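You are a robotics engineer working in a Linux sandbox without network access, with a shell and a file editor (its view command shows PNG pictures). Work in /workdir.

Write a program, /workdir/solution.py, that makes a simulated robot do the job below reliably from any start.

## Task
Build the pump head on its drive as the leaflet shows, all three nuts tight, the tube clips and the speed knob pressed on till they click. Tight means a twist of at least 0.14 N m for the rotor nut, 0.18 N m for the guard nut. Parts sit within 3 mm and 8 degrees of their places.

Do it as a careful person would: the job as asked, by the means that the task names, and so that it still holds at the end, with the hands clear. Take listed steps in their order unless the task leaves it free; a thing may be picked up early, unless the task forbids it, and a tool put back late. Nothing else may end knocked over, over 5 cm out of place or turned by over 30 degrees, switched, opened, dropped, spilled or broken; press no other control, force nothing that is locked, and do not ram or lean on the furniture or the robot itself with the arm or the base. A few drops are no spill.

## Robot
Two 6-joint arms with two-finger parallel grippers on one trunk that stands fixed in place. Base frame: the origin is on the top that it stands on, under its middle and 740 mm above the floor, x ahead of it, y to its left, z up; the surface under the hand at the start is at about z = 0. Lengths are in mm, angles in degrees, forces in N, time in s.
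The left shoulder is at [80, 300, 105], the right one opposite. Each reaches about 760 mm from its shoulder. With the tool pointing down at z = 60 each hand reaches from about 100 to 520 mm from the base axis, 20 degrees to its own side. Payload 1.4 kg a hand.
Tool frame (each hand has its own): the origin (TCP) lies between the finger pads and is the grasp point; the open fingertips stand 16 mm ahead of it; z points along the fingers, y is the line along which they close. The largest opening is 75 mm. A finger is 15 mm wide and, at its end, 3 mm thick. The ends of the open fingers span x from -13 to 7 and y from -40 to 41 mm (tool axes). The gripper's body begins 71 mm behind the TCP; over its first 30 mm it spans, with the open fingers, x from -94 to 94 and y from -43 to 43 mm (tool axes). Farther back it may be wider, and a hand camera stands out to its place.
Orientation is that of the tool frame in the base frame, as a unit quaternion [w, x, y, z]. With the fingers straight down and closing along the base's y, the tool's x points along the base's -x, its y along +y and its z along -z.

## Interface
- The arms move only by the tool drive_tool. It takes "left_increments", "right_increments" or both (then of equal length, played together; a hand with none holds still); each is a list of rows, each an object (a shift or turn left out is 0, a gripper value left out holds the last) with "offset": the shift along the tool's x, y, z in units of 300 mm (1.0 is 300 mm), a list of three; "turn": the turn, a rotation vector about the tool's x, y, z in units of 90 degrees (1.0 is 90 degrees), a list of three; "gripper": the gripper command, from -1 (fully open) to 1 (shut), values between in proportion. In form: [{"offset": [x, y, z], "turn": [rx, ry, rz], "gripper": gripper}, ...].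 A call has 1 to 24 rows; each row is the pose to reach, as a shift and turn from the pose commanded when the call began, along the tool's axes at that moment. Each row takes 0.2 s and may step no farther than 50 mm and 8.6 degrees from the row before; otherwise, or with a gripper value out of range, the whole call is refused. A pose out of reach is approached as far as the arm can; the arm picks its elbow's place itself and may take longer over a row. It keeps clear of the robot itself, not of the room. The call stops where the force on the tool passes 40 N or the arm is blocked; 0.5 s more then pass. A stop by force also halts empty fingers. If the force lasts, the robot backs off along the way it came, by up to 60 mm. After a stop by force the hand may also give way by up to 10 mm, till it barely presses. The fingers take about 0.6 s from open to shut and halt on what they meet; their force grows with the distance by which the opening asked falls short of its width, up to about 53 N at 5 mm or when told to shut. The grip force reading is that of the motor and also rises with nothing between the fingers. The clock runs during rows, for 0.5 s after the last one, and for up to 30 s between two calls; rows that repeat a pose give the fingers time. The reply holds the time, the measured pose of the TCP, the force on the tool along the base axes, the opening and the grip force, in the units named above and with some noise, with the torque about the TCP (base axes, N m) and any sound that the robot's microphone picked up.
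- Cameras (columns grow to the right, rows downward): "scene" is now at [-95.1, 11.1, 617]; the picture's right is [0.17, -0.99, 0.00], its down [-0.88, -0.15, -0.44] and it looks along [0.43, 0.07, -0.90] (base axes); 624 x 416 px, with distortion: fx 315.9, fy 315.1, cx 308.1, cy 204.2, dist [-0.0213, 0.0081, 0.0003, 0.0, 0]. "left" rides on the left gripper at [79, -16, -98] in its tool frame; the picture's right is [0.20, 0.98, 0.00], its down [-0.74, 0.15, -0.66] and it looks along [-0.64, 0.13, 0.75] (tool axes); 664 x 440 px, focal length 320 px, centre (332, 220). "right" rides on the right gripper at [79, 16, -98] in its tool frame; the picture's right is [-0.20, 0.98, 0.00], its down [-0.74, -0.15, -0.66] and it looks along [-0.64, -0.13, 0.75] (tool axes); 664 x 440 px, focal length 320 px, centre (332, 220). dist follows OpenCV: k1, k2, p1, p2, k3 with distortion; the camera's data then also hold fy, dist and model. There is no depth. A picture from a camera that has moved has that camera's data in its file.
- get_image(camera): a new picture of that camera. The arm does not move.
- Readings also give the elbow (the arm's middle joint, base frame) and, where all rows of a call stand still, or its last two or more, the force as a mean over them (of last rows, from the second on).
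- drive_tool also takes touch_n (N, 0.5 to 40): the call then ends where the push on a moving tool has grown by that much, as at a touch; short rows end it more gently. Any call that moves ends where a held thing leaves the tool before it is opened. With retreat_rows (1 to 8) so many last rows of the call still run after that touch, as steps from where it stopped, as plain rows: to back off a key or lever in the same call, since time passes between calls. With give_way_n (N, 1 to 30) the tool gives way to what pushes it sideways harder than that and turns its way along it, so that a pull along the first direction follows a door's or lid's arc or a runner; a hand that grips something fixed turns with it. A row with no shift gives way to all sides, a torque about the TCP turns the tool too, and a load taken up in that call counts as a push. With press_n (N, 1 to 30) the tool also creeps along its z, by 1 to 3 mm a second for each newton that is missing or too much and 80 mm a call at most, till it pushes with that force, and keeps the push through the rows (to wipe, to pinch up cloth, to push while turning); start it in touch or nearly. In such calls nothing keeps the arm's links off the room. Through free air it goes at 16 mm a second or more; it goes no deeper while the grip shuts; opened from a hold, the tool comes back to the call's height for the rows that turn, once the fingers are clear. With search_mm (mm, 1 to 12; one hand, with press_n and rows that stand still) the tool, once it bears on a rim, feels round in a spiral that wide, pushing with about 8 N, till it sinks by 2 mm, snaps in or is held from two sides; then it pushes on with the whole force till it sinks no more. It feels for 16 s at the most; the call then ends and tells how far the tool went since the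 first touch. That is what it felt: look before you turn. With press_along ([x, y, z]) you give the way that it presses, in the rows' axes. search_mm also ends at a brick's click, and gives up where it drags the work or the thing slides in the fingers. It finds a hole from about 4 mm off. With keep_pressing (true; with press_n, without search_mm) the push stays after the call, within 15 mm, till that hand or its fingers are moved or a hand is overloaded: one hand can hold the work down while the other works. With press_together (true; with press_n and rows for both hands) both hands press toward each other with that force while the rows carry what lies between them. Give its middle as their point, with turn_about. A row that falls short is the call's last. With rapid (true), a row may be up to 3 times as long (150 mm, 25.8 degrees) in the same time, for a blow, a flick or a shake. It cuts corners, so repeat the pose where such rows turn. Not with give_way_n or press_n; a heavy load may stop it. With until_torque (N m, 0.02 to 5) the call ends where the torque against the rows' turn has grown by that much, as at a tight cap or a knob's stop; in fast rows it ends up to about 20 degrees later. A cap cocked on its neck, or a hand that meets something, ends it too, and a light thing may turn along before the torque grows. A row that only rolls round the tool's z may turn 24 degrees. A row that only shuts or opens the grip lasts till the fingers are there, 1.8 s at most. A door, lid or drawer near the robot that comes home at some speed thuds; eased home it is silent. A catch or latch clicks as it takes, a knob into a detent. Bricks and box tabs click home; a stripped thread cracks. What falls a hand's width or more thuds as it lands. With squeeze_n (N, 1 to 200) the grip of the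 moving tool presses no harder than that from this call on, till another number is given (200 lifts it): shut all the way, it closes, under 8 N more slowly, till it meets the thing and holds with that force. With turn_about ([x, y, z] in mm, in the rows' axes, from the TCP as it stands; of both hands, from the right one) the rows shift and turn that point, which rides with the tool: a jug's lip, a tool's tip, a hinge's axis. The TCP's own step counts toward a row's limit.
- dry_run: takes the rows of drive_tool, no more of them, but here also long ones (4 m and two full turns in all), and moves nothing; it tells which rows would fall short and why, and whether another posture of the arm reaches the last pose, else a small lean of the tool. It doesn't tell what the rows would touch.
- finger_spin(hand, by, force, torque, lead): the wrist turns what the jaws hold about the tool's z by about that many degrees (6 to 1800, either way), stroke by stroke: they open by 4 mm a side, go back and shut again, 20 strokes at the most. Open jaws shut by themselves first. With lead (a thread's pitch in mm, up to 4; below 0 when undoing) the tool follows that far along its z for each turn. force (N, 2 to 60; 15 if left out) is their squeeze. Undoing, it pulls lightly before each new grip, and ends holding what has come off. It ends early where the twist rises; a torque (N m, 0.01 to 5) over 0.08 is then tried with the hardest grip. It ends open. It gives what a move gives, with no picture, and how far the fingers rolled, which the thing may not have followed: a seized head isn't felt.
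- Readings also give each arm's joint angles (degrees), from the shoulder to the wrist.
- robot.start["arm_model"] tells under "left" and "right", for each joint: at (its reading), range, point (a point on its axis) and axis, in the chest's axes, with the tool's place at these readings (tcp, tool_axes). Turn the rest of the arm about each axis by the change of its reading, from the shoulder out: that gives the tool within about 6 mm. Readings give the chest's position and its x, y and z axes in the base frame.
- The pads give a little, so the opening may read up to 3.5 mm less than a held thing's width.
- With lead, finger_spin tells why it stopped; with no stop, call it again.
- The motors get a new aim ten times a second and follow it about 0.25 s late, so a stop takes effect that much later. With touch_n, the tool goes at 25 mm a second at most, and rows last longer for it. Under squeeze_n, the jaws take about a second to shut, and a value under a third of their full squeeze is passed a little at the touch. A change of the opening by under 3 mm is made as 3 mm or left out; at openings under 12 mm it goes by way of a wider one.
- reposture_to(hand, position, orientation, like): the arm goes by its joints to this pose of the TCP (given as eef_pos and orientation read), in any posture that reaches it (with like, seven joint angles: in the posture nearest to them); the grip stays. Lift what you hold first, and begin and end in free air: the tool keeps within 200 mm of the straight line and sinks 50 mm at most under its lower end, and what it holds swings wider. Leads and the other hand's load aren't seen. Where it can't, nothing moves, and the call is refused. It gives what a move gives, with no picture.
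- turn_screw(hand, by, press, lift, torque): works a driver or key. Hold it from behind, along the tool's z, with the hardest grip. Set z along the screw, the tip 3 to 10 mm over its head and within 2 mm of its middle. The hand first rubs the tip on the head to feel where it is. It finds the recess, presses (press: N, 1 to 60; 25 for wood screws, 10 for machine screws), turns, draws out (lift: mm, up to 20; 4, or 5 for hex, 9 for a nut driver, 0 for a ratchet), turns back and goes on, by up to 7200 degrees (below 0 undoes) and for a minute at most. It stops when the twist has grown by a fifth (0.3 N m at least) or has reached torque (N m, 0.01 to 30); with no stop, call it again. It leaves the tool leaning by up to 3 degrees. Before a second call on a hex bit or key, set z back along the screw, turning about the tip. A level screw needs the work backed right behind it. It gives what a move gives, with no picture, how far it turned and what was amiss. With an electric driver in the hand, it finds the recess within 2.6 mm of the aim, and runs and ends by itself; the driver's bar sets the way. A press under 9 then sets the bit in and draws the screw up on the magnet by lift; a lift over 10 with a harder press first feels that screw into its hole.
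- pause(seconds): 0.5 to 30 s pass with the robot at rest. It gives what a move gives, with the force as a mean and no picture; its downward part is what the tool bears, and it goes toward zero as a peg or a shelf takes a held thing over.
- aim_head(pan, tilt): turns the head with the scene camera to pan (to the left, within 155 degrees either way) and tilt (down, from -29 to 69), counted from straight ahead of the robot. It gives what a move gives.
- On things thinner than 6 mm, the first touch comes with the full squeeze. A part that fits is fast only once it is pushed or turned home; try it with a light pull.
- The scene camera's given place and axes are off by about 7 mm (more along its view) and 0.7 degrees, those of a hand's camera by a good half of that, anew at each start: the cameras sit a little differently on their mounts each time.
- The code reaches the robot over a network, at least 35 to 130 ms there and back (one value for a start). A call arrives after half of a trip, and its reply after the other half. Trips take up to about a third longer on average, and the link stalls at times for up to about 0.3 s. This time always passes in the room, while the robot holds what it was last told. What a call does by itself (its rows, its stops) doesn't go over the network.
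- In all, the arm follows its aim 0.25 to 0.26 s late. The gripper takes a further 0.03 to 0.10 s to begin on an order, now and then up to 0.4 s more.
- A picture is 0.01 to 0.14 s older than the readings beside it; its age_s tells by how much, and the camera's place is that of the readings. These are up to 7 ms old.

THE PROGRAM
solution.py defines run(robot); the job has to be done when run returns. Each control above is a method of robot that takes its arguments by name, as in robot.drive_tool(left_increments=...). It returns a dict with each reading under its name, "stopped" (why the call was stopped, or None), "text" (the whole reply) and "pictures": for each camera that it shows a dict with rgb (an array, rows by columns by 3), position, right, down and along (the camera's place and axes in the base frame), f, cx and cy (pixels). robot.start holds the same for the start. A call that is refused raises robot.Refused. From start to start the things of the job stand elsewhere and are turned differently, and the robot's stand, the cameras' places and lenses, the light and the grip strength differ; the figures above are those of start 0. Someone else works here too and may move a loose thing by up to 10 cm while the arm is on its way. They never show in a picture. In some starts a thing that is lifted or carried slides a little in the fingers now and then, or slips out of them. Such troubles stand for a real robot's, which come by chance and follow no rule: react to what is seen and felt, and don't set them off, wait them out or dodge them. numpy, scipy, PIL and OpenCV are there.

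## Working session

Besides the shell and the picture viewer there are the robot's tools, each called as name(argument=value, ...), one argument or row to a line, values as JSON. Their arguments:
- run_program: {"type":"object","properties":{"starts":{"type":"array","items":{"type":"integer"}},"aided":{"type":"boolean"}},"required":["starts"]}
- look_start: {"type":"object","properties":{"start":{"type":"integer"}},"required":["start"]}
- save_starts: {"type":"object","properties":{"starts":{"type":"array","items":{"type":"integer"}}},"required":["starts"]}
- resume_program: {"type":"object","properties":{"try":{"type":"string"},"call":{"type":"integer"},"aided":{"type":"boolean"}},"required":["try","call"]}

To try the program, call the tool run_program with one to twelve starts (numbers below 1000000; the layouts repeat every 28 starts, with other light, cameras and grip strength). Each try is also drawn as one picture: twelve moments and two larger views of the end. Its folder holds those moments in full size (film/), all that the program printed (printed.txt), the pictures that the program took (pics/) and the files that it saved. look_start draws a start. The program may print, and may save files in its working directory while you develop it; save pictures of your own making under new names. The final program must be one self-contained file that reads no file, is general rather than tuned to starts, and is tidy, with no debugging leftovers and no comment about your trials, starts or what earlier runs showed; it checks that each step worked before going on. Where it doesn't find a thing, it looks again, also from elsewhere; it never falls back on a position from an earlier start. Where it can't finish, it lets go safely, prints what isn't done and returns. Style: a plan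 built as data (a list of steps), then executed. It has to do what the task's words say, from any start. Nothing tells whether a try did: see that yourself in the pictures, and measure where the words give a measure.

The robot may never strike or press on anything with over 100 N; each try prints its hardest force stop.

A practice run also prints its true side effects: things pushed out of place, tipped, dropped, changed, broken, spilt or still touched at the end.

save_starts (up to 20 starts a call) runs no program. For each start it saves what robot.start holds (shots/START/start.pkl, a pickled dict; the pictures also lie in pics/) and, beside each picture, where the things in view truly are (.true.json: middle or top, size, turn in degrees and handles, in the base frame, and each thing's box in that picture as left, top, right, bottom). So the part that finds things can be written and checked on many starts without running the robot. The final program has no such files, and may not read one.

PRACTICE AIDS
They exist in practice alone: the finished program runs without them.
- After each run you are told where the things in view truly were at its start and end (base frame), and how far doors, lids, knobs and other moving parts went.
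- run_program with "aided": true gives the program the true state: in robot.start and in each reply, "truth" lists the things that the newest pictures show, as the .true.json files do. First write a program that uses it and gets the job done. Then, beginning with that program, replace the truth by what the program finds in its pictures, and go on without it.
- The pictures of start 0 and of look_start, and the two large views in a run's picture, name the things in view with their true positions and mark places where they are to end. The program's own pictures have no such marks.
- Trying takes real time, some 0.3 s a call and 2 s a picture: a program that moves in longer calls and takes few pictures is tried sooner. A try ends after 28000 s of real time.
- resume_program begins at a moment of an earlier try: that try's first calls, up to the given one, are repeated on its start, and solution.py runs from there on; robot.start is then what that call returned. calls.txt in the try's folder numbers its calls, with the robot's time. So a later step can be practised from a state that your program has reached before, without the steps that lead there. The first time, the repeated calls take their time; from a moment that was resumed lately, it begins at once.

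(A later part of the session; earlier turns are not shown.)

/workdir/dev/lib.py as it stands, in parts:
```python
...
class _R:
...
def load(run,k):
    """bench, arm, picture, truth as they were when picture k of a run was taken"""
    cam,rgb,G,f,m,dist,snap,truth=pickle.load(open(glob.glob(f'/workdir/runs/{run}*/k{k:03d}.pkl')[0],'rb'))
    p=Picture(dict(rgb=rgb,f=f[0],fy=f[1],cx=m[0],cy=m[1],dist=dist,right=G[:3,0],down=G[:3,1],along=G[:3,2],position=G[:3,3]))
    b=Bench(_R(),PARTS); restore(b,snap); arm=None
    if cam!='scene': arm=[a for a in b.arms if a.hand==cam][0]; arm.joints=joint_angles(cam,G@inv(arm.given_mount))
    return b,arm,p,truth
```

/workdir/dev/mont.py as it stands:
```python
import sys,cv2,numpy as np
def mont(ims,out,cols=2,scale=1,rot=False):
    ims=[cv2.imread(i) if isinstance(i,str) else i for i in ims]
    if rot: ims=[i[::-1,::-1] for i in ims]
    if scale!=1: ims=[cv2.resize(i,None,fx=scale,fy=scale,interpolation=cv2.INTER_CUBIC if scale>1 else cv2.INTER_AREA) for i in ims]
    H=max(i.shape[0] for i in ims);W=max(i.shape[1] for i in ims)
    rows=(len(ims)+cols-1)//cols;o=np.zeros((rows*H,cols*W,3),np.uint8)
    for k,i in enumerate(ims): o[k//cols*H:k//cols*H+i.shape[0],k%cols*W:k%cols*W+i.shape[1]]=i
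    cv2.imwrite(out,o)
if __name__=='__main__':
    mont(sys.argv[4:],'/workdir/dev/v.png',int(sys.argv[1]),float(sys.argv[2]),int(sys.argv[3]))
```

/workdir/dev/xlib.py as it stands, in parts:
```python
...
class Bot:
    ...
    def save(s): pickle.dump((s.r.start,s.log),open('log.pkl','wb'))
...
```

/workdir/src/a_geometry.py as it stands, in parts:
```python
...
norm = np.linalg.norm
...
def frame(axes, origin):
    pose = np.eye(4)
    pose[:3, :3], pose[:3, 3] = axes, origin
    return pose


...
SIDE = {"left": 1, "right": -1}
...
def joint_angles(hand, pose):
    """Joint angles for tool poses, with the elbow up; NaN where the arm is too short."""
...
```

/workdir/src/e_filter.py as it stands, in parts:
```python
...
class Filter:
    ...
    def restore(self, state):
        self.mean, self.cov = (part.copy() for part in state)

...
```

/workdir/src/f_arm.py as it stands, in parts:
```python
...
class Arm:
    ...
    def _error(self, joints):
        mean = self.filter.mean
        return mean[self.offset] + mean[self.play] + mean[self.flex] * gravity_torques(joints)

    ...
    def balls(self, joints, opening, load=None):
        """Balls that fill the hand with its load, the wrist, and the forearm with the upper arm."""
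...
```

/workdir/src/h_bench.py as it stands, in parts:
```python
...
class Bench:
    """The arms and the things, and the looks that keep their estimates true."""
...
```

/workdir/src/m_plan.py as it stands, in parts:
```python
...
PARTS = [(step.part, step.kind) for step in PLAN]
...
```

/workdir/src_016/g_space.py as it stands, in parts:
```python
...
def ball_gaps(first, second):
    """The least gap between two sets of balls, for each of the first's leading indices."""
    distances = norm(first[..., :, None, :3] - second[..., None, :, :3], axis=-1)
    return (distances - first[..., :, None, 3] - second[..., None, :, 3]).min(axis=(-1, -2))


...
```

```bash
cd /workdir && cat src/a_geometry.py | sed -n 100,189p; cat dev/lib.py; cat dev/base.py dev/x6.py
```

```text
def angle_between(a, b):
    return np.degrees(np.arccos(np.clip(np.sum(unit(a) * unit(b), axis=-1), -1, 1)))


def beside_ray(point, eye, through):
    """How far a point lies from the line of sight through another."""
    return norm(np.cross(point - eye, unit(through - eye)))


def heading(v):
    return np.degrees(np.arctan2(v[..., 1], v[..., 0]))


def wrap(angle, period=360):
    return (angle + period / 2) % period - period / 2


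# ---------------------------------------------------------------- arm kinematics

SIDE = {"left": 1, "right": -1}
DOWN = rot_y(180)
UPPER_ARM, FOREARM, WRIST_DROP, TOOL_OFFSET = 264.0, (245.0, 60.0), 74.0, (44.0, 0.0, 166.3)
JOINT_AXES = (2, 1, 1, 1, 0, 2)
JOINT_LOW = np.array([-148.0, -88.0, -59.0, -178.0, -88.0, -118.0])
JOINT_HIGH = np.array([148.0, 118.0, 85.0, -2.0, 88.0, 118.0])
LINK_MASSES = ((1, (0, 0, 130), 1.0), (2, (130, 0, 40), 1.0), (3, (20, 0, -40), 0.45), (4, (0, 0, -30), 0.4),
               (5, (0, 0, -80), 0.75))


def arm_base(hand):
    return np.array([60.0, 300.0 * SIDE[hand], 105.0])


def link_frames(hand, joints):
    """The frames behind the six joints and, last, the tool's."""
    links = (arm_base(hand), (20, 0, 0), (0, 0, UPPER_ARM), (FOREARM[0], 0, FOREARM[1]), (0, 0, -WRIST_DROP),
             (0, 0, 0))
    frames, pose = [], np.eye(4)
    for i, (link, axis) in enumerate(zip(links, JOINT_AXES)):
        pose = pose @ shift(*link) @ spin(axis, joints[..., i])
        frames.append(pose)
    return frames + [pose @ DOWN @ shift(*TOOL_OFFSET)]


def tool_pose(hand, joints):
    return link_frames(hand, joints)[-1]


def joint_angles(hand, pose):
    """Joint angles for tool poses, with the elbow up; NaN where the arm is too short."""
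    roll = pose @ inv(DOWN @ shift(*TOOL_OFFSET))
    wrist = roll[..., :3, 3] - arm_base(hand)
    swing = heading(wrist)
    local = rot_z(-swing) @ roll
    pitch = np.arctan2(local[..., 0, 2], local[..., 2, 2])
    lean = np.arcsin(np.clip(-local[..., 1, 2], -1, 1))
    twist = np.arctan2(local[..., 1, 0], local[..., 1, 1])
    out = np.hypot(wrist[..., 0], wrist[..., 1]) - 20 + WRIST_DROP * np.sin(pitch)
    up = wrist[..., 2] + WRIST_DROP * np.cos(pitch)
    forearm = np.hypot(*FOREARM)
    cosine = (out ** 2 + up ** 2 - UPPER_ARM ** 2 - forearm ** 2) / (2 * UPPER_ARM * forearm)
    bend = np.arccos(np.where(np.abs(cosine) < 0.998, cosine, np.nan))
    shoulder = np.arctan2(out, up) - np.arctan2(forearm * np.sin(bend), UPPER_ARM + forearm * np.cos(bend))
    elbow = bend - np.arctan2(*FOREARM)
    angles = [np.radians(swing), shoulder, elbow, pitch - shoulder - elbow, lean, twist]
    return np.degrees(np.stack(angles, axis=-1))


def gravity_torques(joints):
    """Rough torques of the arm's own weight on its joints, in N m."""
    frames = link_frames("left", joints)
    torques = np.zeros(np.shape(joints))
    for link, centre, mass in LINK_MASSES:
        centre = frames[link][..., :3, :] @ np.r_[centre, 1]
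        for i in range(1, link + 1):
            moment = np.cross(centre - frames[i][..., :3, 3], -9.81e-3 * mass * UP)
            torques[..., i] += np.sum(moment * frames[i][..., :3, JOINT_AXES[i]], axis=-1)
    return torques


def joint_room(joints):
    """Degrees left to the nearest joint limit."""
    return np.nan_to_num(np.minimum(joints - JOINT_LOW, JOINT_HIGH - joints).min(axis=-1), nan=-99.0)


def pointing(bearing, tilt):
    """The tool's orientation with its camera looking along a bearing and its fingers tilted forward from straight down."""
    return rot_z(bearing) @ rot_y(-np.asarray(tilt, float)) @ DOWN
import glob,sys,pickle,json,time,os
sys.path.insert(0,'/workdir/dev')
for _f in sorted(glob.glob('/workdir/src/*.py')): exec(compile(open(_f).read(),_f,'exec'))
from mont import mont
np.set_printoptions(precision=2,suppress=True,linewidth=170)
NONE=np.zeros((0,FACES,4))
def draw(p,items,size=420,pad=14,flip=True):
    """items: (shape,pose,blockers)"""
    U=[p.outline(*it).pixels for it in items]; uv=np.concatenate(U)
    if not len(uv): uv=np.array([[0,0],p.size])
    lo=np.maximum(uv.min(0)-pad,0).astype(int);hi=np.minimum(uv.max(0)+pad,p.size).astype(int); s=size/(hi-lo).max()
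    im=cv2.resize((255*(p.rgb[lo[1]:hi[1],lo[0]:hi[0],::-1]/255)**.8).astype('u1'),None,fx=s,fy=s,interpolation=cv2.INTER_CUBIC)
    for u,c in zip(U,itertools.cycle([(0,255,0),(255,0,255),(0,255,255),(255,255,0)])):
        for q in (u-lo+.5)*s-.5: cv2.circle(im,tuple((q*16).astype(int)),12,c,-1,cv2.LINE_AA,4)
    return np.ascontiguousarray(im[::-1,::-1] if flip else im)
def label(im,t): cv2.putText(im,t,(3,16),0,.5,(0,0,255),2); return im
class _R:
    class Refused(Exception): pass
    def __init__(s,n=1): s.start=pickle.load(open(f'/workdir/shots/{n}/start.pkl','rb'))
def _hooks():
    s=open('/workdir/dev/hooks.py').read(); exec(s[s.index('def snapshot'):s.index('_tm=')],globals())
_hooks()
def load(run,k):
    """bench, arm, picture, truth as they were when picture k of a run was taken"""
    cam,rgb,G,f,m,dist,snap,truth=pickle.load(open(glob.glob(f'/workdir/runs/{run}*/k{k:03d}.pkl')[0],'rb'))
    p=Picture(dict(rgb=rgb,f=f[0],fy=f[1],cx=m[0],cy=m[1],dist=dist,right=G[:3,0],down=G[:3,1],along=G[:3,2],position=G[:3,3]))
    b=Bench(_R(),PARTS); restore(b,snap); arm=None
    if cam!='scene': arm=[a for a in b.arms if a.hand==cam][0]; arm.joints=joint_angles(cam,G@inv(arm.given_mount))
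    return b,arm,p,truth
NAMES={'pump drive':'drive','pump rotor':'rotor','rotor plate':'plate','roller':'roller','rotor nut':'brass nut','guard nut':'black nut','tube track':'track','rotor guard':'guard','speed knob':'knob','blue tube clip':'blue clip','red tube clip':'red clip','peg board':'board'}
START=int(os.getcwd().split('start')[-1]) if 'start' in os.getcwd() else -1
def judge(b,T,things=None):
    out=[]
    for t in things or b.things:
        tr=[x for x in T if NAMES.get(x['name']) and KINDS[NAMES[x['name']]] is t.kind]
        if not t.known: out.append(t.name.replace(' ','')+':-')
        elif tr:
            e=min(norm(t.centre[:2]-x['centre'][:2]) for x in tr); y=wrap(heading(t.pose[:3,0])-tr[0]['yaw'],t.kind.rests[0].period or 1) if t.shape.radius>25 else 0
            if e>18 or abs(y)>12: out.append(f"{t.name.replace(' ','').upper()}:{t.centre[0]:.0f},{t.centre[1]:.0f}y{y:.0f}")
        elif t.name in FIXTURES: out.append(f'{t.name}({t.pose[0,3]:.0f},{t.pose[1,3]:.0f},{heading(t.pose[:3,0]):.0f})')
    return ' '.join(out)
def tname(n): return [(t['centre'],t['yaw'],t['tilt']) for t in DEV.truth if t['name']==n]
def begin(bench):
    get_bearings(bench); note('JUDGE',judge(bench,DEV.truth)); checkpoint('cal')
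def state(tag,arm,home):
    note(tag,to_twist(inv(home)@(arm.held.pose if arm.held else arm.pose)),'F',arm.reading('force'),'M',arm.reading('wrist_torque'),'dq',arm.aim-arm.joints,'o',arm.opening)
real_run=run
def run(robot):
    try:
        if START in SPECIAL: bench=Bench(robot,PARTS); main(bench,bench.named,bench.drive)
        else: real_run(robot)
    except BaseException: note(traceback.format_exc()); print(traceback.format_exc()[-200:])
    finally:
        import resource; note('RSS',resource.getrusage(0).ru_maxrss//1024); checkpoint('end'); finish()
SPECIAL=()
LIMIT=3500
```

```bash
cd /workdir/dev && grep -n "BALLS" -A6 ../src/c_models.py | sed -n 1,50p; cat > t_gap.py <<'E'
from lib import *
L=pickle.load(open('/workdir/runs/019_start225/log.pkl','rb'))
b,arm,p,tr=load('019_start225',143)
def rp(r,h):
    w,x,y,z=r[h+'_orientation']; return frame(Rotation.from_quat([x,y,z,w]).as_matrix(),r[h+'_eef_pos'])
for i in list(range(630,712)):
    n,k,r=L[i]
    if 'left_eef_pos' not in r or n!='drive_tool': continue
    J={h:joint_angles(h,rp(r,h)) for h in SIDE}
    B={a.hand:a.balls(J[a.hand],75 if a.hand=='left' else 20) for a in b.arms}
    g=[[ball_gaps(x,y) for y in B['right']] for x in B['left']]
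    g=np.array(g); ij=np.unravel_index(g.argmin(),g.shape)
    if i>676 or i%6==0: print(i+1,[x[:1] for x in k if 'incr' in x],g.min().round(1),ij,J['left'].round(),J['right'].round(),[v[-70:] for kk,v in r.items() if 'out of reach' in kk])
E
python t_gap.py
```

```text
231:FINGER_BALLS = finger_balls()
232:PALM_BALLS = np.array([(x, y, -70, 19) for x in (-80, -56, -32, -8) for y in (-30, 0, 30)]
233-                      + [(-44, 0, z, 36) for z in (-105, -135, -165)] + [(-85, 0, -100, 20)])
234:CAMERA_BALLS = np.array([(87, -18, -108, 19), (60, -15, -119, 8), (40, -12, -120, 8), (20, -9, -121, 8)])
235:LINK_BALLS = {1: np.array([(0, 0, z, 48) for z in (20, 70, 120, 170, 220, 264)]),
236-              2: np.array([(x, 0, 60, 40) for x in (40, 90, 140, 190, 245)]),
237-              3: np.array([(0, 0, -35, 40), (60, 0, -72, 38)])}
238-
239-
240-def hand_balls(hand, opening):
241:    fingers = FINGER_BALLS + (0, opening / 2, 0, 0)
242:    return np.concatenate([fingers, fingers * (1, -1, 1, 1), PALM_BALLS, CAMERA_BALLS * (1, SIDE[hand], 1, 1)])
631 ['l'] 58.8 (np.int64(0), np.int64(3)) [  4.   3.  22. -21. -62. -97.] [ 66.  21.   5. -60. -51. -49.] []
637 ['r'] 48.8 (np.int64(0), np.int64(3)) [  4.   3.  22. -21. -62. -97.] [ 66.  23.   5. -61. -52. -49.] []
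643 ['r'] 48.6 (np.int64(0), np.int64(3)) [  4.   3.  22. -21. -62. -97.] [ 66.  23.   5. -61. -52. -49.] []
649 ['r'] 46.3 (np.int64(0), np.int64(3)) [  4.   3.  22. -21. -62. -97.] [ 66.  24.   4. -60. -52. -50.] []
655 ['r'] 47.2 (np.int64(0), np.int64(3)) [  4.   3.  22. -21. -62. -97.] [ 66.  23.   6. -63. -53. -50.] []
678 ['r'] 25.7 (np.int64(0), np.int64(3)) [  4.   3.  22. -21. -62. -97.] [ 67.  30.  -7. -43. -56. -64.] []
681 ['r'] 3.4 (np.int64(0), np.int64(3)) [  4.   3.  22. -21. -62. -97.] [ 67.  37. -18. -28. -58. -76.] []
682 ['r'] 2.8 (np.int64(0), np.int64(3)) [  4.   3.  22. -21. -62. -97.] [ 67.  38. -19. -28. -58. -76.] []
683 ['r'] 2.3 (np.int64(0), np.int64(3)) [  4.   3.  22. -21. -62. -97.] [ 67.  38. -19. -27. -58. -77.] []
684 ['r'] 3.2 (np.int64(0), np.int64(3)) [  4.   3.  22. -21. -62. -97.] [ 67.  38. -22. -24. -58. -76.] []
685 ['r'] 3.8 (np.int64(0), np.int64(3)) [  4.   3.  22. -21. -62. -97.] [ 67.  38. -21. -24. -57. -76.] [' 1: the arm would meet the other arm; short by 4.0 mm and 1.0 degrees)']
686 ['l'] 2.9 (np.int64(0), np.int64(3)) [  4.   2.  16. -15. -62. -97.] [ 67.  38. -21. -24. -57. -76.] []
687 ['r'] 2.9 (np.int64(0), np.int64(3)) [  4.   2.  17. -15. -62. -97.] [ 67.  38. -21. -24. -57. -76.] []
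688 ['r'] 0.9 (np.int64(0), np.int64(3)) [  4.   2.  16. -15. -62. -97.] [ 67.  38. -25. -21. -57. -76.] [' 2: the arm would meet the other arm; short by 8.0 mm and 0.0 degrees)']
689 ['l'] 5.2 (np.int64(0), np.int64(3)) [  4.   1.  11. -10. -62. -97.] [ 67.  38. -25. -21. -57. -76.] []
690 ['r'] 4.8 (np.int64(0), np.int64(3)) [  4.   1.  11. -10. -62. -96.] [ 67.  38. -25. -21. -57. -76.] []
691 ['r'] -0.1 (np.int64(0), np.int64(3)) [  4.   1.  11. -10. -62. -96.] [ 67.  38. -29. -17. -57. -76.] [' 2: the arm would meet the other arm; short by 4.0 mm and 0.0 degrees)']
692 ['l'] 4.6 (np.int64(0), np.int64(3)) [  4.   1.   7.  -7. -62. -96.] [ 67.  38. -29. -17. -57. -76.] [' 2: the arm would meet the other arm; short by 7.0 mm and 0.0 degrees)']
693 ['l'] 4.2 (np.int64(0), np.int64(3)) [  4.   1.   8.  -7. -62. -96.] [ 67.  38. -29. -17. -57. -76.] ['1: the arm would meet the other arm; short by 12.0 mm and 0.0 degrees)']
694 ['l'] 4.2 (np.int64(0), np.int64(3)) [  4.   1.   8.  -7. -62. -96.] [ 67.  38. -29. -17. -57. -76.] ['1: the arm would meet the other arm; short by 13.0 mm and 0.0 degrees)']
695 ['l'] 4.3 (np.int64(0), np.int64(3)) [  4.   1.   7.  -6. -62. -96.] [ 67.  38. -29. -17. -57. -76.] [' 1: the arm would meet the other arm; short by 4.0 mm and 0.0 degrees)']
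696 ['l'] 4.1 (np.int64(0), np.int64(3)) [  4.   1.   7.  -7. -62. -96.] [ 67.  38. -29. -17. -57. -76.] [' 1: the arm would meet the other arm; short by 6.0 mm and 0.0 degrees)']
697 ['l'] 4.1 (np.int64(0), np.int64(3)) [  4.   1.   7.  -6. -62. -96.] [ 67.  38. -29. -17. -57. -76.] ['1: the arm would meet the other arm; short by 13.0 mm and 0.0 degrees)']
698 ['l'] 4.1 (np.int64(0), np.int64(3)) [  4.   1.   7.  -6. -62. -96.] [ 67.  38. -29. -17. -57. -76.] [' 1: the arm would meet the other arm; short by 6.0 mm and 0.0 degrees)']
699 ['l'] 4.0 (np.int64(0), np.int64(3)) [  4.   1.   7.  -7. -62. -96.] [ 67.  38. -29. -17. -57. -76.] ['1: the arm would meet the other arm; short by 13.0 mm and 0.0 degrees)']
700 ['l'] 4.5 (np.int64(0), np.int64(3)) [  4.   1.   6.  -5. -62. -97.] [ 67.  38. -29. -17. -57. -76.] [' 2: the arm would meet the other arm; short by 5.0 mm and 0.0 degrees)']
701 ['l'] 4.4 (np.int64(0), np.int64(3)) [  4.   1.   6.  -5. -63. -96.] [ 67.  38. -29. -17. -57. -76.] [' 1: the arm would meet the other arm; short by 6.0 mm and 0.0 degrees)']
702 ['l'] 5.6 (np.int64(0), np.int64(3)) [  4.   1.   4.  -4. -63. -96.] [ 67.  38. -29. -17. -57. -76.] []
703 ['r'] 6.0 (np.int64(0), np.int64(3)) [  4.   1.   4.  -4. -62. -96.] [ 67.  38. -29. -17. -57. -76.] []
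704 ['r'] -0.6 (np.int64(0), np.int64(3)) [  4.   1.   4.  -4. -62. -96.] [ 67.  40. -43.  -5. -57. -75.] []
709 ['r'] -0.3 (np.int64(0), np.int64(3)) [  4.   1.   4.  -4. -62. -96.] [ 67.  40. -43.  -5. -57. -75.] []
710 ['r'] 1.0 (np.int64(0), np.int64(3)) [  4.   1.   4.  -4. -62. -96.] [ 67.  40. -44.  -4. -57. -75.] []
```

```bash
cd /workdir/dev && cat t_c.py; python t_c.py 019_start225 "red clip" 134 135 136 137 138 139 140 141 142 143; python - <<'E'
import pickle
for k in (134,136,138,140,142):
    t=pickle.load(open(f'/workdir/runs/019_start225/k{k}.pkl','rb'))[-1] if 0 else None
E
```

```text
from lib import *
# t_c.py run thing k... : crops round a thing's estimate with the overlay
run,name=sys.argv[1],sys.argv[2].replace('_',' '); ims=[]
for k in map(int,sys.argv[3:]):
    b,arm,p,T=load(run,k); t=b.named(name); E=arm.camera().pose if arm else p.given_pose
    im=cv2.imread(glob.glob(f'/workdir/runs/{run}*/o{k:03d}.jpg')[0]); c=apply(inv(E),t.centre); uv=p.project(c)*2
    if arm: uv=p.size*2-uv
    r=int(max(t.shape.radius*2.6,50)*640/c[2]); im=cv2.getRectSubPix(im,(2*r,2*r),tuple(map(float,uv)))
    ims.append(label(cv2.resize(im,(440,440),interpolation=cv2.INTER_CUBIC),str(k)))
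ims+=[0*ims[0]]*(-len(ims)%4); cv2.imwrite('v.png',np.vstack([np.hstack(ims[i:i+4]) for i in range(0,len(ims),4)]))
```

View /workdir/dev/v.png

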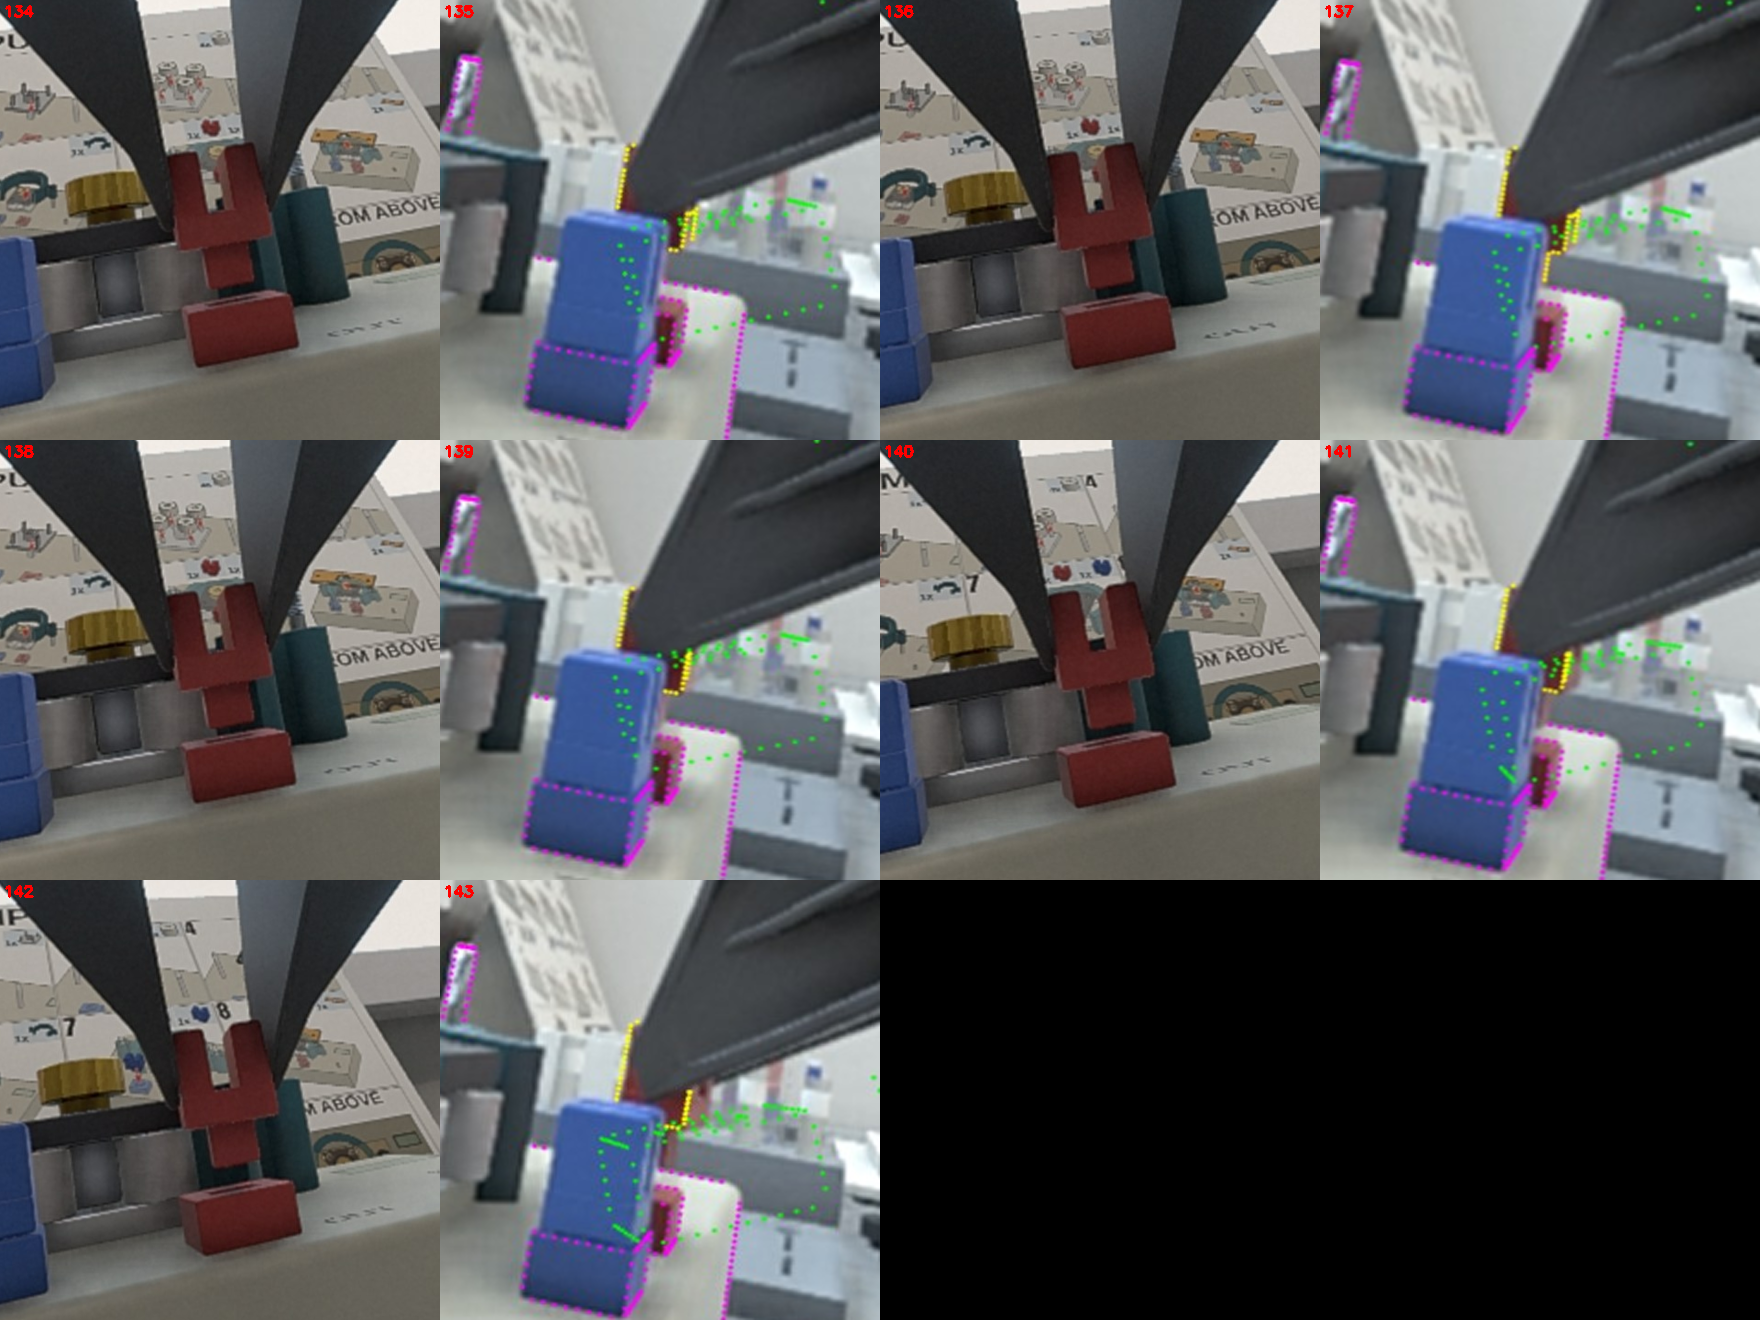

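```bash
cd /workdir/dev && cat > t_log.py <<'E'
from lib import *
run,a,b_=sys.argv[1],int(sys.argv[2]),int(sys.argv[3])
L=pickle.load(open(glob.glob(f'/workdir/runs/{run}*/log.pkl')[0],'rb'))
def rp(r,h):
    w,x,y,z=r[h+'_orientation']; return frame(Rotation.from_quat([x,y,z,w]).as_matrix(),r[h+'_eef_pos'])
for i in range(a-1,b_):
    n,k,r=L[i]; hs=[x.split('_')[0] for x in k if 'incr' in x]
    if n=='drive_tool':
        h=hs[0]; print(i+1,round(r['time']),h[0],len(k[h+'_increments']),np.round(r[h+'_eef_pos']),joint_angles(h,rp(r,h)).round(),'o',r[h+'_opening'],'F',np.round(r[h+'_force']),(r['stopped'] or '')[:60],[v[-70:] for kk,v in r.items() if 'out of reach' in kk] or '')
    elif n=='dry_run': print(i+1,'dry',hs[0][0],r['text'][:150] if 'short' in r['text'] else '')
    else: print(i+1,n,k)
E
python t_log.py 019_start249 722 766; sed -n 1,183p ../src/e_filter.py | sed -n 95,183p
```

```text
722 get_image {'camera': 'right'}
723 1092 r 1 [ 241. -413.   72.] [-32. -20.  42. -39.  -7. -27.] o 34.3 F [ 0. -0.  1.]  
724 dry r 
725 1097 r 20 [ 231. -427.   80.] [-52. -45.  61. -56.  28.  33.] o 34.3 F [ 1. -0.  1.]  
726 dry r right hand would fall short: row 3, 4, 5 (row 3: the arm would meet the robot's body; short by 7.0 mm and 0.0 degrees; no clear posture reaches the la
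727 1099 r 3 [ 236. -423.  108.] [-50. -42.  53. -49.  27.  29.] o 34.3 F [-0. -0. -2.]  
728 dry r 
729 1101 r 5 [ 231. -428.   69.] [-37. -19.  42. -39.   9.  36.] o 74.3 F [-2.  1. -1.]  
730 get_image {'camera': 'right'}
731 1106 r 1 [ 232. -428.   69.] [-37. -18.  42. -39.   9.  36.] o 34.3 F [-1.  0. -0.]  
732 dry r 
733 1108 r 5 [ 235. -425.   81.] [-45. -42.  58. -54.  20.  29.] o 34.3 F [ 0. -0.  0.]  
734 dry r right hand would fall short: row 4, 5 (row 4: the arm would meet the robot's body; short by 5.0 mm and 0.0 degrees; no clear posture reaches the last 
735 1110 r 3 [ 241. -421.  109.] [-43. -39.  50. -47.  19.  25.] o 34.3 F [-0. -1. -0.]  
736 dry r 
737 1112 r 5 [ 232. -429.   71.] [-37. -19.  42. -39.   9.  36.] o 74.3 F [ 0.  1. -0.]  
738 get_image {'camera': 'right'}
739 1129 r 1 [ 232. -429.   70.] [-37. -19.  42. -39.   9.  36.] o 34.3 F [ 0. -1. -1.]  
740 dry r 
741 1131 r 4 [ 240. -425.   82.] [-37. -27.  46. -45.   9.  23.] o 34.3 F [ 2. -1.  0.]  
742 dry r 
743 1133 r 7 [ 240. -426.   51.] [-38. -26.  53. -53.  10.  24.] o 34.3 F [-0. -0.  0.]  
744 1135 r 7 [ 235. -427.   48.] [-38. -29.  56. -55.  10.  26.] o 34.3 F [ 0.  1. -0.]  
745 get_image {'camera': 'right'}
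746 1137 r 2 [ 234. -430.   36.] [-39. -28.  58. -58.  10.  26.] o 34.3 F [-1.  1.  0.]  
747 1138 r 1 [ 234. -430.   35.] [-39. -27.  58. -58.  10.  27.] o 19.6 F [-0.  1.  0.]  
748 1140 r 4 [ 231. -429.   76.] [-39. -30.  49. -47.  10.  26.] o 19.6 F [ 0.  0. -1.]  
749 get_image {'camera': 'right'}
750 dry r 
751 1146 r 24 [290. -30. 182.] [ 77.  -7.  48. -88. -59. 112.] o 19.6 F [-1. -1. -1.]  
752 1147 r 3 [284. -33. 119.] [ 78.   3.  48. -79. -60. 111.] o 19.6 F [ 1. -2. -1.]  
753 dry l 
754 1152 l 21 [328.  77. 158.] [-24.   5.   7. -27. -47. -72.] o 75.0 F [-1.  1. -0.]  
755 1154 r 6 [286. -32. 113.] [ 78.   4.  48. -81. -60. 111.] o 19.6 F [-1.  1.  1.]  
756 1156 r 7 [282. -19. 110.] [ 79.   7.  45. -80. -61. 111.] o 19.6 F [-1. -0.  0.]  
757 1157 r 6 [280. -17. 111.] [ 79.   7.  45. -78. -61. 111.] o 19.6 F [-1. -1. -1.]  [' 6 at its end (1 is at the shoulder); short by 5.0 mm and 2.0 degrees)']
758 1158 l 3 [328.  78. 188.] [-24.   5.   1. -20. -47. -72.] o 75.0 F [-0.  1. -1.]  
759 1159 r 1 [280. -17. 112.] [ 79.   7.  45. -78. -60. 111.] o 19.6 F [-2. -0. -0.]  
760 1161 r 6 [281.  -8. 178.] [ 80.   1.  34. -60. -60. 112.] o 19.6 F [-0. -1.  1.]  
761 dry l 
762 1166 l 21 [174. 437. 196.] [ 51. -45.  31. -26.  -1.  -1.] o 75.0 F [-0. -0.  1.]  
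763 dry r 
764 1170 r 24 [ 352. -342.  137.] [ 12. -16.  35. -46. -24.  61.] o 0.5 F [-1.  1.  0.] stopped in row 15 (right hand): the held thing left the tool 
765 1172 r 3 [ 352. -342.  164.] [ 12. -16.  29. -40. -23.  61.] o 0.5 F [-1.  0. -1.]  
766 aim_head {'pan': 0, 'tilt': 55}
        self.update(relation, match.pose, damping @ match.information, damping @ match.pull)


class Thing:
    """A thing on the bench, in a hand or on another thing, which is then its parent."""

    def __init__(self, filter_, name, kind):
        self.filter, self.name, self.kind, self.shape = filter_, name, kind, kind.shape
        self.block = filter_.add(np.zeros(6))
        self.parent, self.anchor = None, None
        self.seen_close, self.seen_from, self.shunned, self.vain_hunts = False, None, [], 0
        self.sighting = self.lost_at = self.chances = None

    def within_parent(self):
        return Estimate.exact(self.anchor) @ self.filter.twist(self.block)

    def locate(self):
        return self.parent.locate() @ self.within_parent() if self.parent else self.within_parent()

    @property
    def small(self):
        return self.shape.radius < 25

    @property
    def known(self):
        return self.anchor is not None and getattr(self.parent, "known", True)

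    @property
    def pose(self):
        return self.locate().pose

    @property
    def centre(self):
        return apply(self.pose, self.shape.centre)

    @property
    def outposts(self):
        """Some points spread over its outside."""
        corners = self.shape.corners
        return apply(self.pose, corners[np.linspace(0, len(corners) - 1, min(len(corners), 32)).astype(int)]) + UP

    def put(self, pose, sigmas, parent=None):
        """Starts afresh from a pose in the parent's frame."""
        self.parent, self.anchor = parent, pose
        self.filter.renew(self.block, spread_in(pose, self.shape.centre, sigmas))

    def distrust(self):
        """Takes its place for a mere guess."""
        if self.seen_close and self.known:
            self.lost_at, self.chances = self.centre, None
        self.seen_close, self.sighting = False, None

    def forget(self):
        self.distrust()
        self.parent, self.anchor, self.shunned = None, None, []

    def sighted_again(self, pose):
        """Notes a pose at which it seems to lie, and tells whether it lay so at the last look."""
        before, self.sighting = self.pose if self.seen_close and self.known else self.sighting, pose
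        if before is None:
            return False
        distances, angles = gap(before @ self.kind.turns, pose)
        return bool(np.any((distances < 6) & (angles < 16)))

    def set_loose(self):
        """Takes it to rest where it last was, or somewhere below."""
        self.hand_to(None)
        self.seen_from = self.centre + 500 * UP

    def hand_to(self, parent):
        estimate = parent.locate().inverse() @ self.locate() if parent else self.locate()
        self.filter.rebase(self.block, estimate)
        self.parent, self.anchor = parent, estimate.pose

    def relabel(self, turn):
        """Takes a like turn of the thing for its pose."""
        estimate = self.within_parent() @ Estimate.exact(turn)
        self.filter.rebase(self.block, estimate)
        self.anchor = estimate.pose

    def loosen(self, sigmas, point=None):
        """Allows that it has moved by so much along its parent's axes, and turned so much about a point of its own."""
        point = self.shape.centre if point is None else point
        self.filter.cov[self.block, self.block] += spread_in(self.within_parent().pose, point, sigmas)

    def pin(self, pose, sigmas, point=None):
        """Takes in that it lies at a pose in its parent's frame, within the sigmas."""
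        point = self.shape.centre if point is None else point
        self.filter.update(self.within_parent, pose, inv(spread_in(pose, point, sigmas)))
```

```bash
cd /workdir/dev && cat > t_x.py <<'E'
from lib import *
L=pickle.load(open('/workdir/runs/019_start249/log.pkl','rb'))
for i in range(749,790):
    n,k,r=L[i]
    if n=='drive_tool' and i<765: print(i+1,r['right_joint angles'],r['right_wrist_torque'],r['right_finger_force'])
    for t in r.get('truth') or []:
        if t['name']=='red tube clip': print(i+1,n,r['time'],t['centre'],t.get('tilt'))
print(L[763][2]['text'][:600])
print(_R().start['arm_model']['right'])
E
sed -i 's/from lib import \*/from lib import *\nfrom lib import _R/' t_x.py; python t_x.py | cut -c1-900; cat ../runs/019_start249/printed.txt | tail -20
```

```text
roller 3: done
roller 4: done
plate: done
rotor nut: the rotor nut has slipped out of the fingers
rotor nut: done
track: done
blue clip: done
red clip: the robot's own body is in the arm's way
red clip: the robot's own body is in the arm's way
red clip: the arm fell short of a pose
red clip: the red clip has slipped out of the fingers
red clip: the red clip is nowhere to be seen
red clip: the red clip is nowhere to be seen
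red clip: the red clip is nowhere to be seen
red clip: the red clip is nowhere to be seen
red clip: the red clip is nowhere to be seen
red clip: the red clip is nowhere to be seen
red clip: the red clip is nowhere to be seen
red clip: the red clip is nowhere to be seen
Not done: red clip, guard, guard nut 1, guard nut 2, knobTraceback (most recent call last):
  File "/workdir/dev/t_x.py", line 8, in <module>
    if t['name']=='red tube clip': print(i+1,n,r['time'],t['centre'],t.get('tilt'))
                                               ~^^^^^^^^
KeyError: 'time'
```

```bash
cd /workdir/dev && sed -i "s/r\['time'\]/r.get('time')/" t_x.py; python t_x.py | cut -c1-1200
```

```text
750 dry_run None [244.0, -416.0, 49.0] 90
751 [77.2, -7.3, 0.0, 137.8, 2.0, 149.4, -112.3] [0.11, 0.04, -0.02] 23.0
751 drive_tool 1145.9 [323.0, -34.0, 160.0] 21
752 [78.1, 2.9, 0.0, 137.6, 10.7, 150.0, -111.0] [0.14, -0.01, -0.03] 22.9
752 drive_tool 1147.2 [318.0, -43.0, 100.0] 4
753 dry_run None [318.0, -44.0, 99.0] 4
754 [78.0, 3.0, 0.0, 137.6, 10.9, 150.1, -110.9] [0.12, 0.02, -0.08] 23.2
754 drive_tool 1152.2 [318.0, -44.0, 99.0] 4
755 [77.9, 4.0, 0.0, 138.0, 9.2, 150.0, -111.1] [0.12, 0.0, -0.05] 23.2
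755 drive_tool 1154.1 [318.0, -42.0, 94.0] 4
756 [79.2, 7.2, 0.0, 135.3, 10.5, 150.8, -111.0] [0.18, 0.02, -0.07] 23.8
756 drive_tool 1156.2 [315.0, -28.0, 91.0] 2
757 [79.5, 7.0, 0.0, 134.7, 11.8, 150.5, -111.3] [0.2, 0.02, -0.09] 23.4
757 drive_tool 1157.2 [314.0, -28.0, 92.0] 2
758 [79.5, 7.0, 0.0, 134.7, 11.9, 150.5, -111.3] [0.22, 0.03, -0.1] 23.7
758 drive_tool 1158.5 [314.0, -28.0, 92.0] 2
759 [79.5, 7.0, 0.0, 134.7, 11.9, 150.5, -111.3] [0.2, 0.01, -0.1] 23.6
759 drive_tool 1159.3 [314.0, -28.0, 92.0] 2
760 [79.6, 0.7, 0.0, 123.8, 29.7, 150.3, -112.1] [0.18, 0.0, -0.07] 22.7
760 drive_tool 1161.2 [313.0, -18.0, 158.0] 2
761 dry_run None [313.0, -18.0, 158.0] 2
762 [79.7, 0.7, 0.0, 123.8, 29.6, 150.3, -112.1] [0.15, 0.01, -0.1] 23.0
762 drive_tool 1166.2 [313.0, -18.0, 158.0] 2
763 dry_run None [313.0, -18.0, 158.0] 2
764 [12.0, -15.9, 0.0, 125.1, 43.6, 113.5, -60.8] [0.02, 0.02, 0.0] 0.0
764 drive_tool 1170.4 [727.0, -339.0, 8.0] 89
765 [12.0, -15.9, 0.0, 119.1, 49.9, 113.5, -60.9] [-0.02, -0.01, 0.01] 0.0
765 drive_tool 1171.6 [727.0, -339.0, 8.0] 90
766 aim_head 1172.8 [727.0, -339.0, 8.0] 90
767 pause 1174.4 [727.0, -339.0, 8.0] 90
768 dry_run None [727.0, -339.0, 8.0] 90
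769 drive_tool 1178.6 [727.0, -339.0, 8.0] 90
770 get_image None [727.0, -339.0, 8.0] 90
771 dry_run None [727.0, -339.0, 8.0] 90
772 drive_tool 1183.5 [727.0, -339.0, 8.0] 90
773 get_image None [727.0, -339.0, 8.0] 90
774 dry_run None [727.0, -339.0, 8.0] 90
775 drive_tool 1186.7 [727.0, -339.0, 8.0] 90
776 get_image None [727.0, -339.0, 8.0] 90
777 dry_run None [727.0, -339.0, 8.0] 90
778 drive_tool 1190.9 [727.0, -339.0, 8.0] 90
779 get_image None [727.0, -339.0, 8.0] 90
780 dry_run None [727.0, -339.0, 8.0] 90
781 drive_tool 1197.0 [727.0, -339.0, 8.0] 90
782 get_image None [727.0, -339.0, 8.0] 90
783 dry_run None [727.0, -339.0, 8.0] 90
784 drive_tool 1202.5 [727.0, -339.0, 8.0] 90
785 dry_run None [727.0, -339.0, 8.0] 90
786 drive_tool 1206.1 [727.0, -339.0, 8.0] 90
787 get_image None [727.0, -339.0, 8.0] 90
788 dry_run None [727.0, -339.0, 8.0] 90
789 drive_tool 1208.9 [727.0, -339.0, 8.0] 90
790 get_image None [727.0, -339.0, 8.0] 90
time: 1170.4
left_eef_pos: [173.7, 436.8, 194.6]
left_orientation: [0.31, -0.392, 0.854, 0.144]
left_force: [1.0, -0.2, 0.4]
left_wrist_torque: [0.01, 0.02, 0.02]
left_opening: 75.0
left_finger_force: 0.2
left_joint angles: [-50.8, -45.0, 0.0, 121.5, 63.6, 89.1, -1.2]
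left_elbow: [-45.1, 171.1, 292.2]
right_eef_pos: [351.5, -341.7, 137.3]
right_orientation: [0.127, -0.526, 0.794, -0.275]
right_force: [-0.8, 1.0, 0.1]
right_wrist_torque: [0.02, 0.02, 0.0]
right_opening: 0.5
right_finger_force: 0.0
right_joint angles: [12.0, -15.9, 0.0, 125.1, 43.6, 113.5, -60.8]
right_elbow: [9.0, -310.9, 359.0
{'at': [0.37, 25.83, 0.0, 73.74, 81.87, 89.68, 0.31], 'range': [[-148.0, 173.0], [-88.0, 118.0], [0.0, 0.0], [2.0, 175.0], [-88.0, 88.0], [2.0, 178.0], [-118.0, 118.0]], 'point': [[60.0, -300.0, -40.9], [80.0, -299.8, 0.0], [80.0, -299.8, 0.0], [195.0, -299.1, 237.7], [446.6, -297.5, 256.1], [484.2, -297.3, 181.1], [443.8, -297.3, 146.8]], 'axis': [[0.0, 0.0, 1.0], [-0.0065, 1.0, 0.0], [0.0, 0.0, 0.0], [-0.0065, 1.0, 0.0], [-0.0065, 1.0, 0.0], [-0.9997, -0.0065, 0.0252], [-0.0252, 0.0053, -0.9997]], 'slides': [False, False, False, False, False, False, False], 'tcp': [396.6, -296.7, 17.0], 'tool_axes': [[-0.9997, -0.0011, 0.0252], [-0.001, 1.0, 0.0054], [-0.0252, 0.0053, -0.9997]]}
```

```bash
cd /workdir/dev && cat > t_x.py <<'E'
from lib import *
b,arm,p,T=load('019_start249',171)
print(arm.hand,arm.filter.mean[arm.offset],arm._error(arm.joints),arm.lag)
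L=pickle.load(open('/workdir/runs/019_start249/log.pkl','rb'))
import glob
for d in sorted(glob.glob('/workdir/runs/01[89]*')):
    s=pickle.load(open(d+'/cp_end.pkl','rb'))[2]; from lib import _R
    b=Bench(_R(),PARTS); restore(b,s)
    L=pickle.load(open(d+'/log.pkl','rb'))
    J={h:np.array([r[h+'_joint angles'] for n,k,r in L if h+'_joint angles' in r]) for h in SIDE}
    print(d[-12:],*[f"{a.filter.mean[a.offset].round(1)} j6 {J[a.hand][:,6].min():.0f} {J[a.hand][:,6].max():.0f}" for a in b.arms])
E
python t_x.py
```

```text
right [-1.37  0.91  0.28  4.86 -1.08  0.1 ] [-1.37  0.98  0.54  5.04 -1.12  0.09] [ 1.24  2.   -1.04 -1.21  0.33  0.26]
018_start168 [-0.7 -0.1 -0.7 -3.1  1.2 -2.1] j6 -101 104 [ 0.3 -0.6 -0.3 -0.8 -2.3 -1.5] j6 -99 96
018_start171 [ 0.7  0.3  0.1 -2.  -3.4 -4.4] j6 -104 100 [ 0.1  0.7 -0.5 -0.4 -1.4 -1.1] j6 -110 96
018_start176 [ 0.2  0.4 -0.1 -0.1 -0.4  1.2] j6 -108 109 [ 0.1  0.3 -0.6  2.7 -0.8 -1.3] j6 -109 76
018_start189 [ 1.4  0.3 -0.8  3.  -2.1  2. ] j6 -96 113 [0.3 0.8 0.1 2.8 1.2 6.1] j6 -96 78
018_start198 [-0.8 -0.1 -0.1 -0.7  0.8  2. ] j6 -102 108 [-0.8  0.5 -0.7  2.   1.4 -0.1] j6 -70 99
018_start202 [ 0.6 -0.6 -0.3 -4.  -3.   1.3] j6 -99 96 [ 0.7  0.8 -0.6  0.4 -2.4  1.9] j6 -74 92
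018_start205 [ 1.1 -0.2  0.1 -0.3 -2.2  6.3] j6 -102 109 [ 0.6  0.1 -0.5 -6.3  0.4  2.6] j6 -79 58
018_start206 [ 0.1  0.   0.1  5.5 -0.6  0.5] j6 -108 110 [-0.5  0.6 -0.6  0.3  1.4 -2.6] j6 -82 87
018_start210 [ 1.  -0.   0.2  1.5 -1.4 -0.5] j6 -110 112 [ 0.6  0.2 -0.2 -2.1  0.6 -4.5] j6 -110 113
018_start216 [-0.2  0.3 -0.5 -2.2 -0.  -0.3] j6 -111 75 [-0.2  0.3 -0.4 -1.1  0.2  2.3] j6 -73 106
018_start219 [-0.8  0.2 -0.7 -0.6  1.8 -3.5] j6 -96 102 [-0.9  0.3 -0.2  1.9  1.5 -4.4] j6 -110 104
018_start222 [-1.2  0.5 -0.3  3.8  0.8 -0.2] j6 -108 99 [-0.4  0.3 -0.6 -0.5 -1.8 -1.8] j6 -91 104
019_start189 [ 0.8  0.3 -0.1  2.5 -2.1  1.8] j6 -105 104 [-0.1  0.9 -0.4  3.2  1.2  6.2] j6 -99 103
019_start225 [-0.9  0.6 -0.1  0.8  2.6  1.6] j6 -112 110 [ 0.1  0.4  0.1  0.2 -1.  -2.8] j6 -88 101
019_start227 [ 0.3  0.3 -0.1 -1.9 -3.4 -4.6] j6 -96 113 [-0.3  0.5 -0.5 -0.5 -1.3 -1. ] j6 -110 90
019_start228 [ 0.5 -0.   0.2  4.2 -2.8  1.9] j6 -111 106 [-1.3  0.3 -0.2  3.9  1.2  0.7] j6 -85 96
019_start239 [-0.7 -0.2 -0.6  0.5  3.6 -2.8] j6 -110 103 [ 0.  -0.1 -0.9 -3.2  1.1 -6.3] j6 -79 80
019_start240 [-1.  -0.1  0.2  2.2  0.1 -0.8] j6 -92 97 [-1.5 -0.  -0.2 -0.8  1.6 -4.3] j6 -102 108
019_start241 [-0.   0.3 -0.3 -0.1 -1.6  2.8] j6 -105 104 [-1.6  0.6 -0.6 -1.8  3.4  0.5] j6 -99 107
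019_start245 [ 0.2  0.3 -0.4  2.6 -2.1  1.8] j6 -110 106 [-0.7  1.1 -0.5  3.2  1.3  6.4] j6 -99 98
019_start246 [-1.1  0.3 -0.2  1.6  2.4  0.3] j6 -112 109 [-0.5 -0.1 -0.3 -2.1 -0.3 -2.5] j6 -77 80
019_start248 [-0.2  0.2  0.2 -2.7  0.6 -2.1] j6 -103 99 [-0.1  0.5 -0.9  2.3 -0.6 -0.3] j6 -107 92
019_start249 [-2.  -0.1 -0.2  2.2  2.3 -1.1] j6 -87 109 [-1.4  0.3  0.6  5.  -1.2 -0. ] j6 -112 96
019_start251 [-0.8 -0.1  0.3 -1.7  1.2  1.4] j6 -88 98 [-0.6  0.4 -0.4  3.7 -1.3  3.1] j6 -94 101
```

```bash
cd /workdir/dev && cat > t_x.py <<'E'
from lib import *
b,arm,p,T=load('019_start249',171)
L=pickle.load(open('/workdir/runs/019_start249/log.pkl','rb'))
c=arm.command
for i in range(749,757):
    n,k,r=L[i]
    if n=='drive_tool' and 'right_increments' in k:
        P=[c@frame(Rotation.from_rotvec(np.radians(np.array(x['turn'])*90)).as_matrix(),np.array(x['offset'])*300) for x in k['right_increments']]
        print(i+1); print(joint_angles('right',np.array(P[-7:])).round(1)); c=P[-1]
E
python t_x.py; sed -n 1,140p ../src/c_models.py | grep -n "def grasps" -A45
```

```text
751
[[ 50.1 -13.5  46.6 -76.7 -44.2  92.5]
 [ 56.1 -12.2  46.4 -78.8 -47.8  96.9]
 [ 62.3 -11.   46.2 -80.9 -51.5 101.5]
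 [ 68.7  -9.7  46.  -83.2 -55.3 106.2]
 [ 75.3  -8.3  45.8 -85.5 -59.3 111. ]
 [ 78.   -7.7  45.7 -86.5 -60.9 113. ]
 [ 78.   -5.7  45.7 -84.7 -60.9 113. ]]
752
[[ 78.   -1.5  45.7 -81.3 -60.9 113. ]
 [ 78.    2.6  45.7 -77.8 -60.9 113. ]
 [ 78.    4.3  45.7 -76.5 -60.9 113. ]]
755
[[ 78.4   4.2  45.3 -76.3 -60.3 113.6]
 [ 78.8   4.1  45.  -76.2 -59.9 114. ]
 [ 78.5   4.4  45.4 -76.7 -60.2 113.7]
 [ 78.4   4.7  45.7 -77.2 -60.4 113.4]
 [ 78.2   5.   46.1 -77.6 -60.7 113.2]
 [ 78.1   5.2  46.3 -78.  -60.9 113. ]]
756
[[ 78.6   5.6  45.4 -77.1 -60.8 113.7]
 [ 79.6   6.5  43.4 -75.3 -60.5 115.1]
 [ 80.    6.8  42.6 -74.6 -60.4 115.7]
 [ 79.8   7.1  43.  -75.2 -60.7 115.4]
 [ 79.6   7.4  43.3 -75.6 -60.9 115.1]
 [ 79.4   7.7  43.7 -76.1 -61.2 114.9]
 [ 79.3   7.9  43.9 -76.4 -61.4 114.7]]
757
[[ 79.8   7.3  43.2 -75.2 -60.7 116.2]
 [ 80.1   6.9  42.5 -74.2 -60.2 117.4]
 [ 79.9   7.2  42.9 -74.8 -60.5 117.1]
 [ 79.8   7.5  43.2 -75.2 -60.8 116.9]
 [ 79.6   7.8  43.6 -75.6 -61.  116.6]
 [ 79.4   8.   43.8 -76.  -61.2 116.4]]
139:def grasps(grips, tilts, depths, behind=0.0):
140-    """Tool poses for grips (point, bearing, width, cost), with the point at each depth along the fingers."""
```

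```bash
cd /workdir/dev && cat > t_lag.py <<'E'
from lib import *
def rp(r,h):
    w,x,y,z=r[h+'_orientation']; return frame(Rotation.from_quat([x,y,z,w]).as_matrix(),r[h+'_eef_pos'])
R=[]
for d in sorted(glob.glob('/workdir/runs/01[689]*')):
    L=pickle.load(open(d+'/log.pkl','rb')); c={}
    for n,k,r in L:
        if n!='drive_tool':
            if 'left_eef_pos' in r and not c: c={h:rp(r,h) for h in SIDE}
            continue
        h=[x for x in k if 'incr' in x][0].split('_')[0]; x=k[h+'_increments'][-1]
        if not c: continue
        c[h]=c[h]@frame(Rotation.from_rotvec(np.radians(np.array(x['turn'])*90)).as_matrix(),np.array(x['offset'])*300)
        if r['stopped'] or any('out of reach' in kk for kk in r): c[h]=rp(r,h); continue
        jm=joint_angles(h,rp(r,h)); jc=joint_angles(h,c[h])
        R.append((int(d.split('start')[1]),SIDE[h],*jm,*(jc-jm),norm(r[h+'_force']),r[h+'_opening'],'rapid' in k))
R=np.array(R); np.save('lag.npy',R); print(len(R))
F=R[(R[:,14]<2.5)&(R[:,16]==0)]
print('lag pct',np.nanpercentile(np.abs(F[:,8:14]),[50,90,99,99.9],axis=0))
import matplotlib; matplotlib.use('Agg'); import matplotlib.pyplot as P
f,a=P.subplots(1,2,figsize=(16,7))
for s,ax in zip((1,-1),a):
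    G=F[F[:,1]==s]; G=G[np.argsort(np.abs(G[:,13]))]; ax.scatter(G[:,7],G[:,6],c=G[:,13],vmin=-4,vmax=4,cmap='coolwarm',s=12)
P.savefig('v.png',dpi=70)
E
python t_lag.py
```

```text
25313
lag pct [[0.22 0.35 0.37 0.34 0.29 0.41]
 [0.63 0.87 1.09 0.96 0.75 1.6 ]
 [1.45 1.59 2.2  1.89 1.42 3.68]
 [2.19 2.36 3.06 3.18 2.36 4.57]]Traceback (most recent call last):
  File "/workdir/dev/t_lag.py", line 20, in <module>
    import matplotlib; matplotlib.use('Agg'); import matplotlib.pyplot as P
    ^^^^^^^^^^^^^^^^^
ModuleNotFoundError: No module named 'matplotlib'
```

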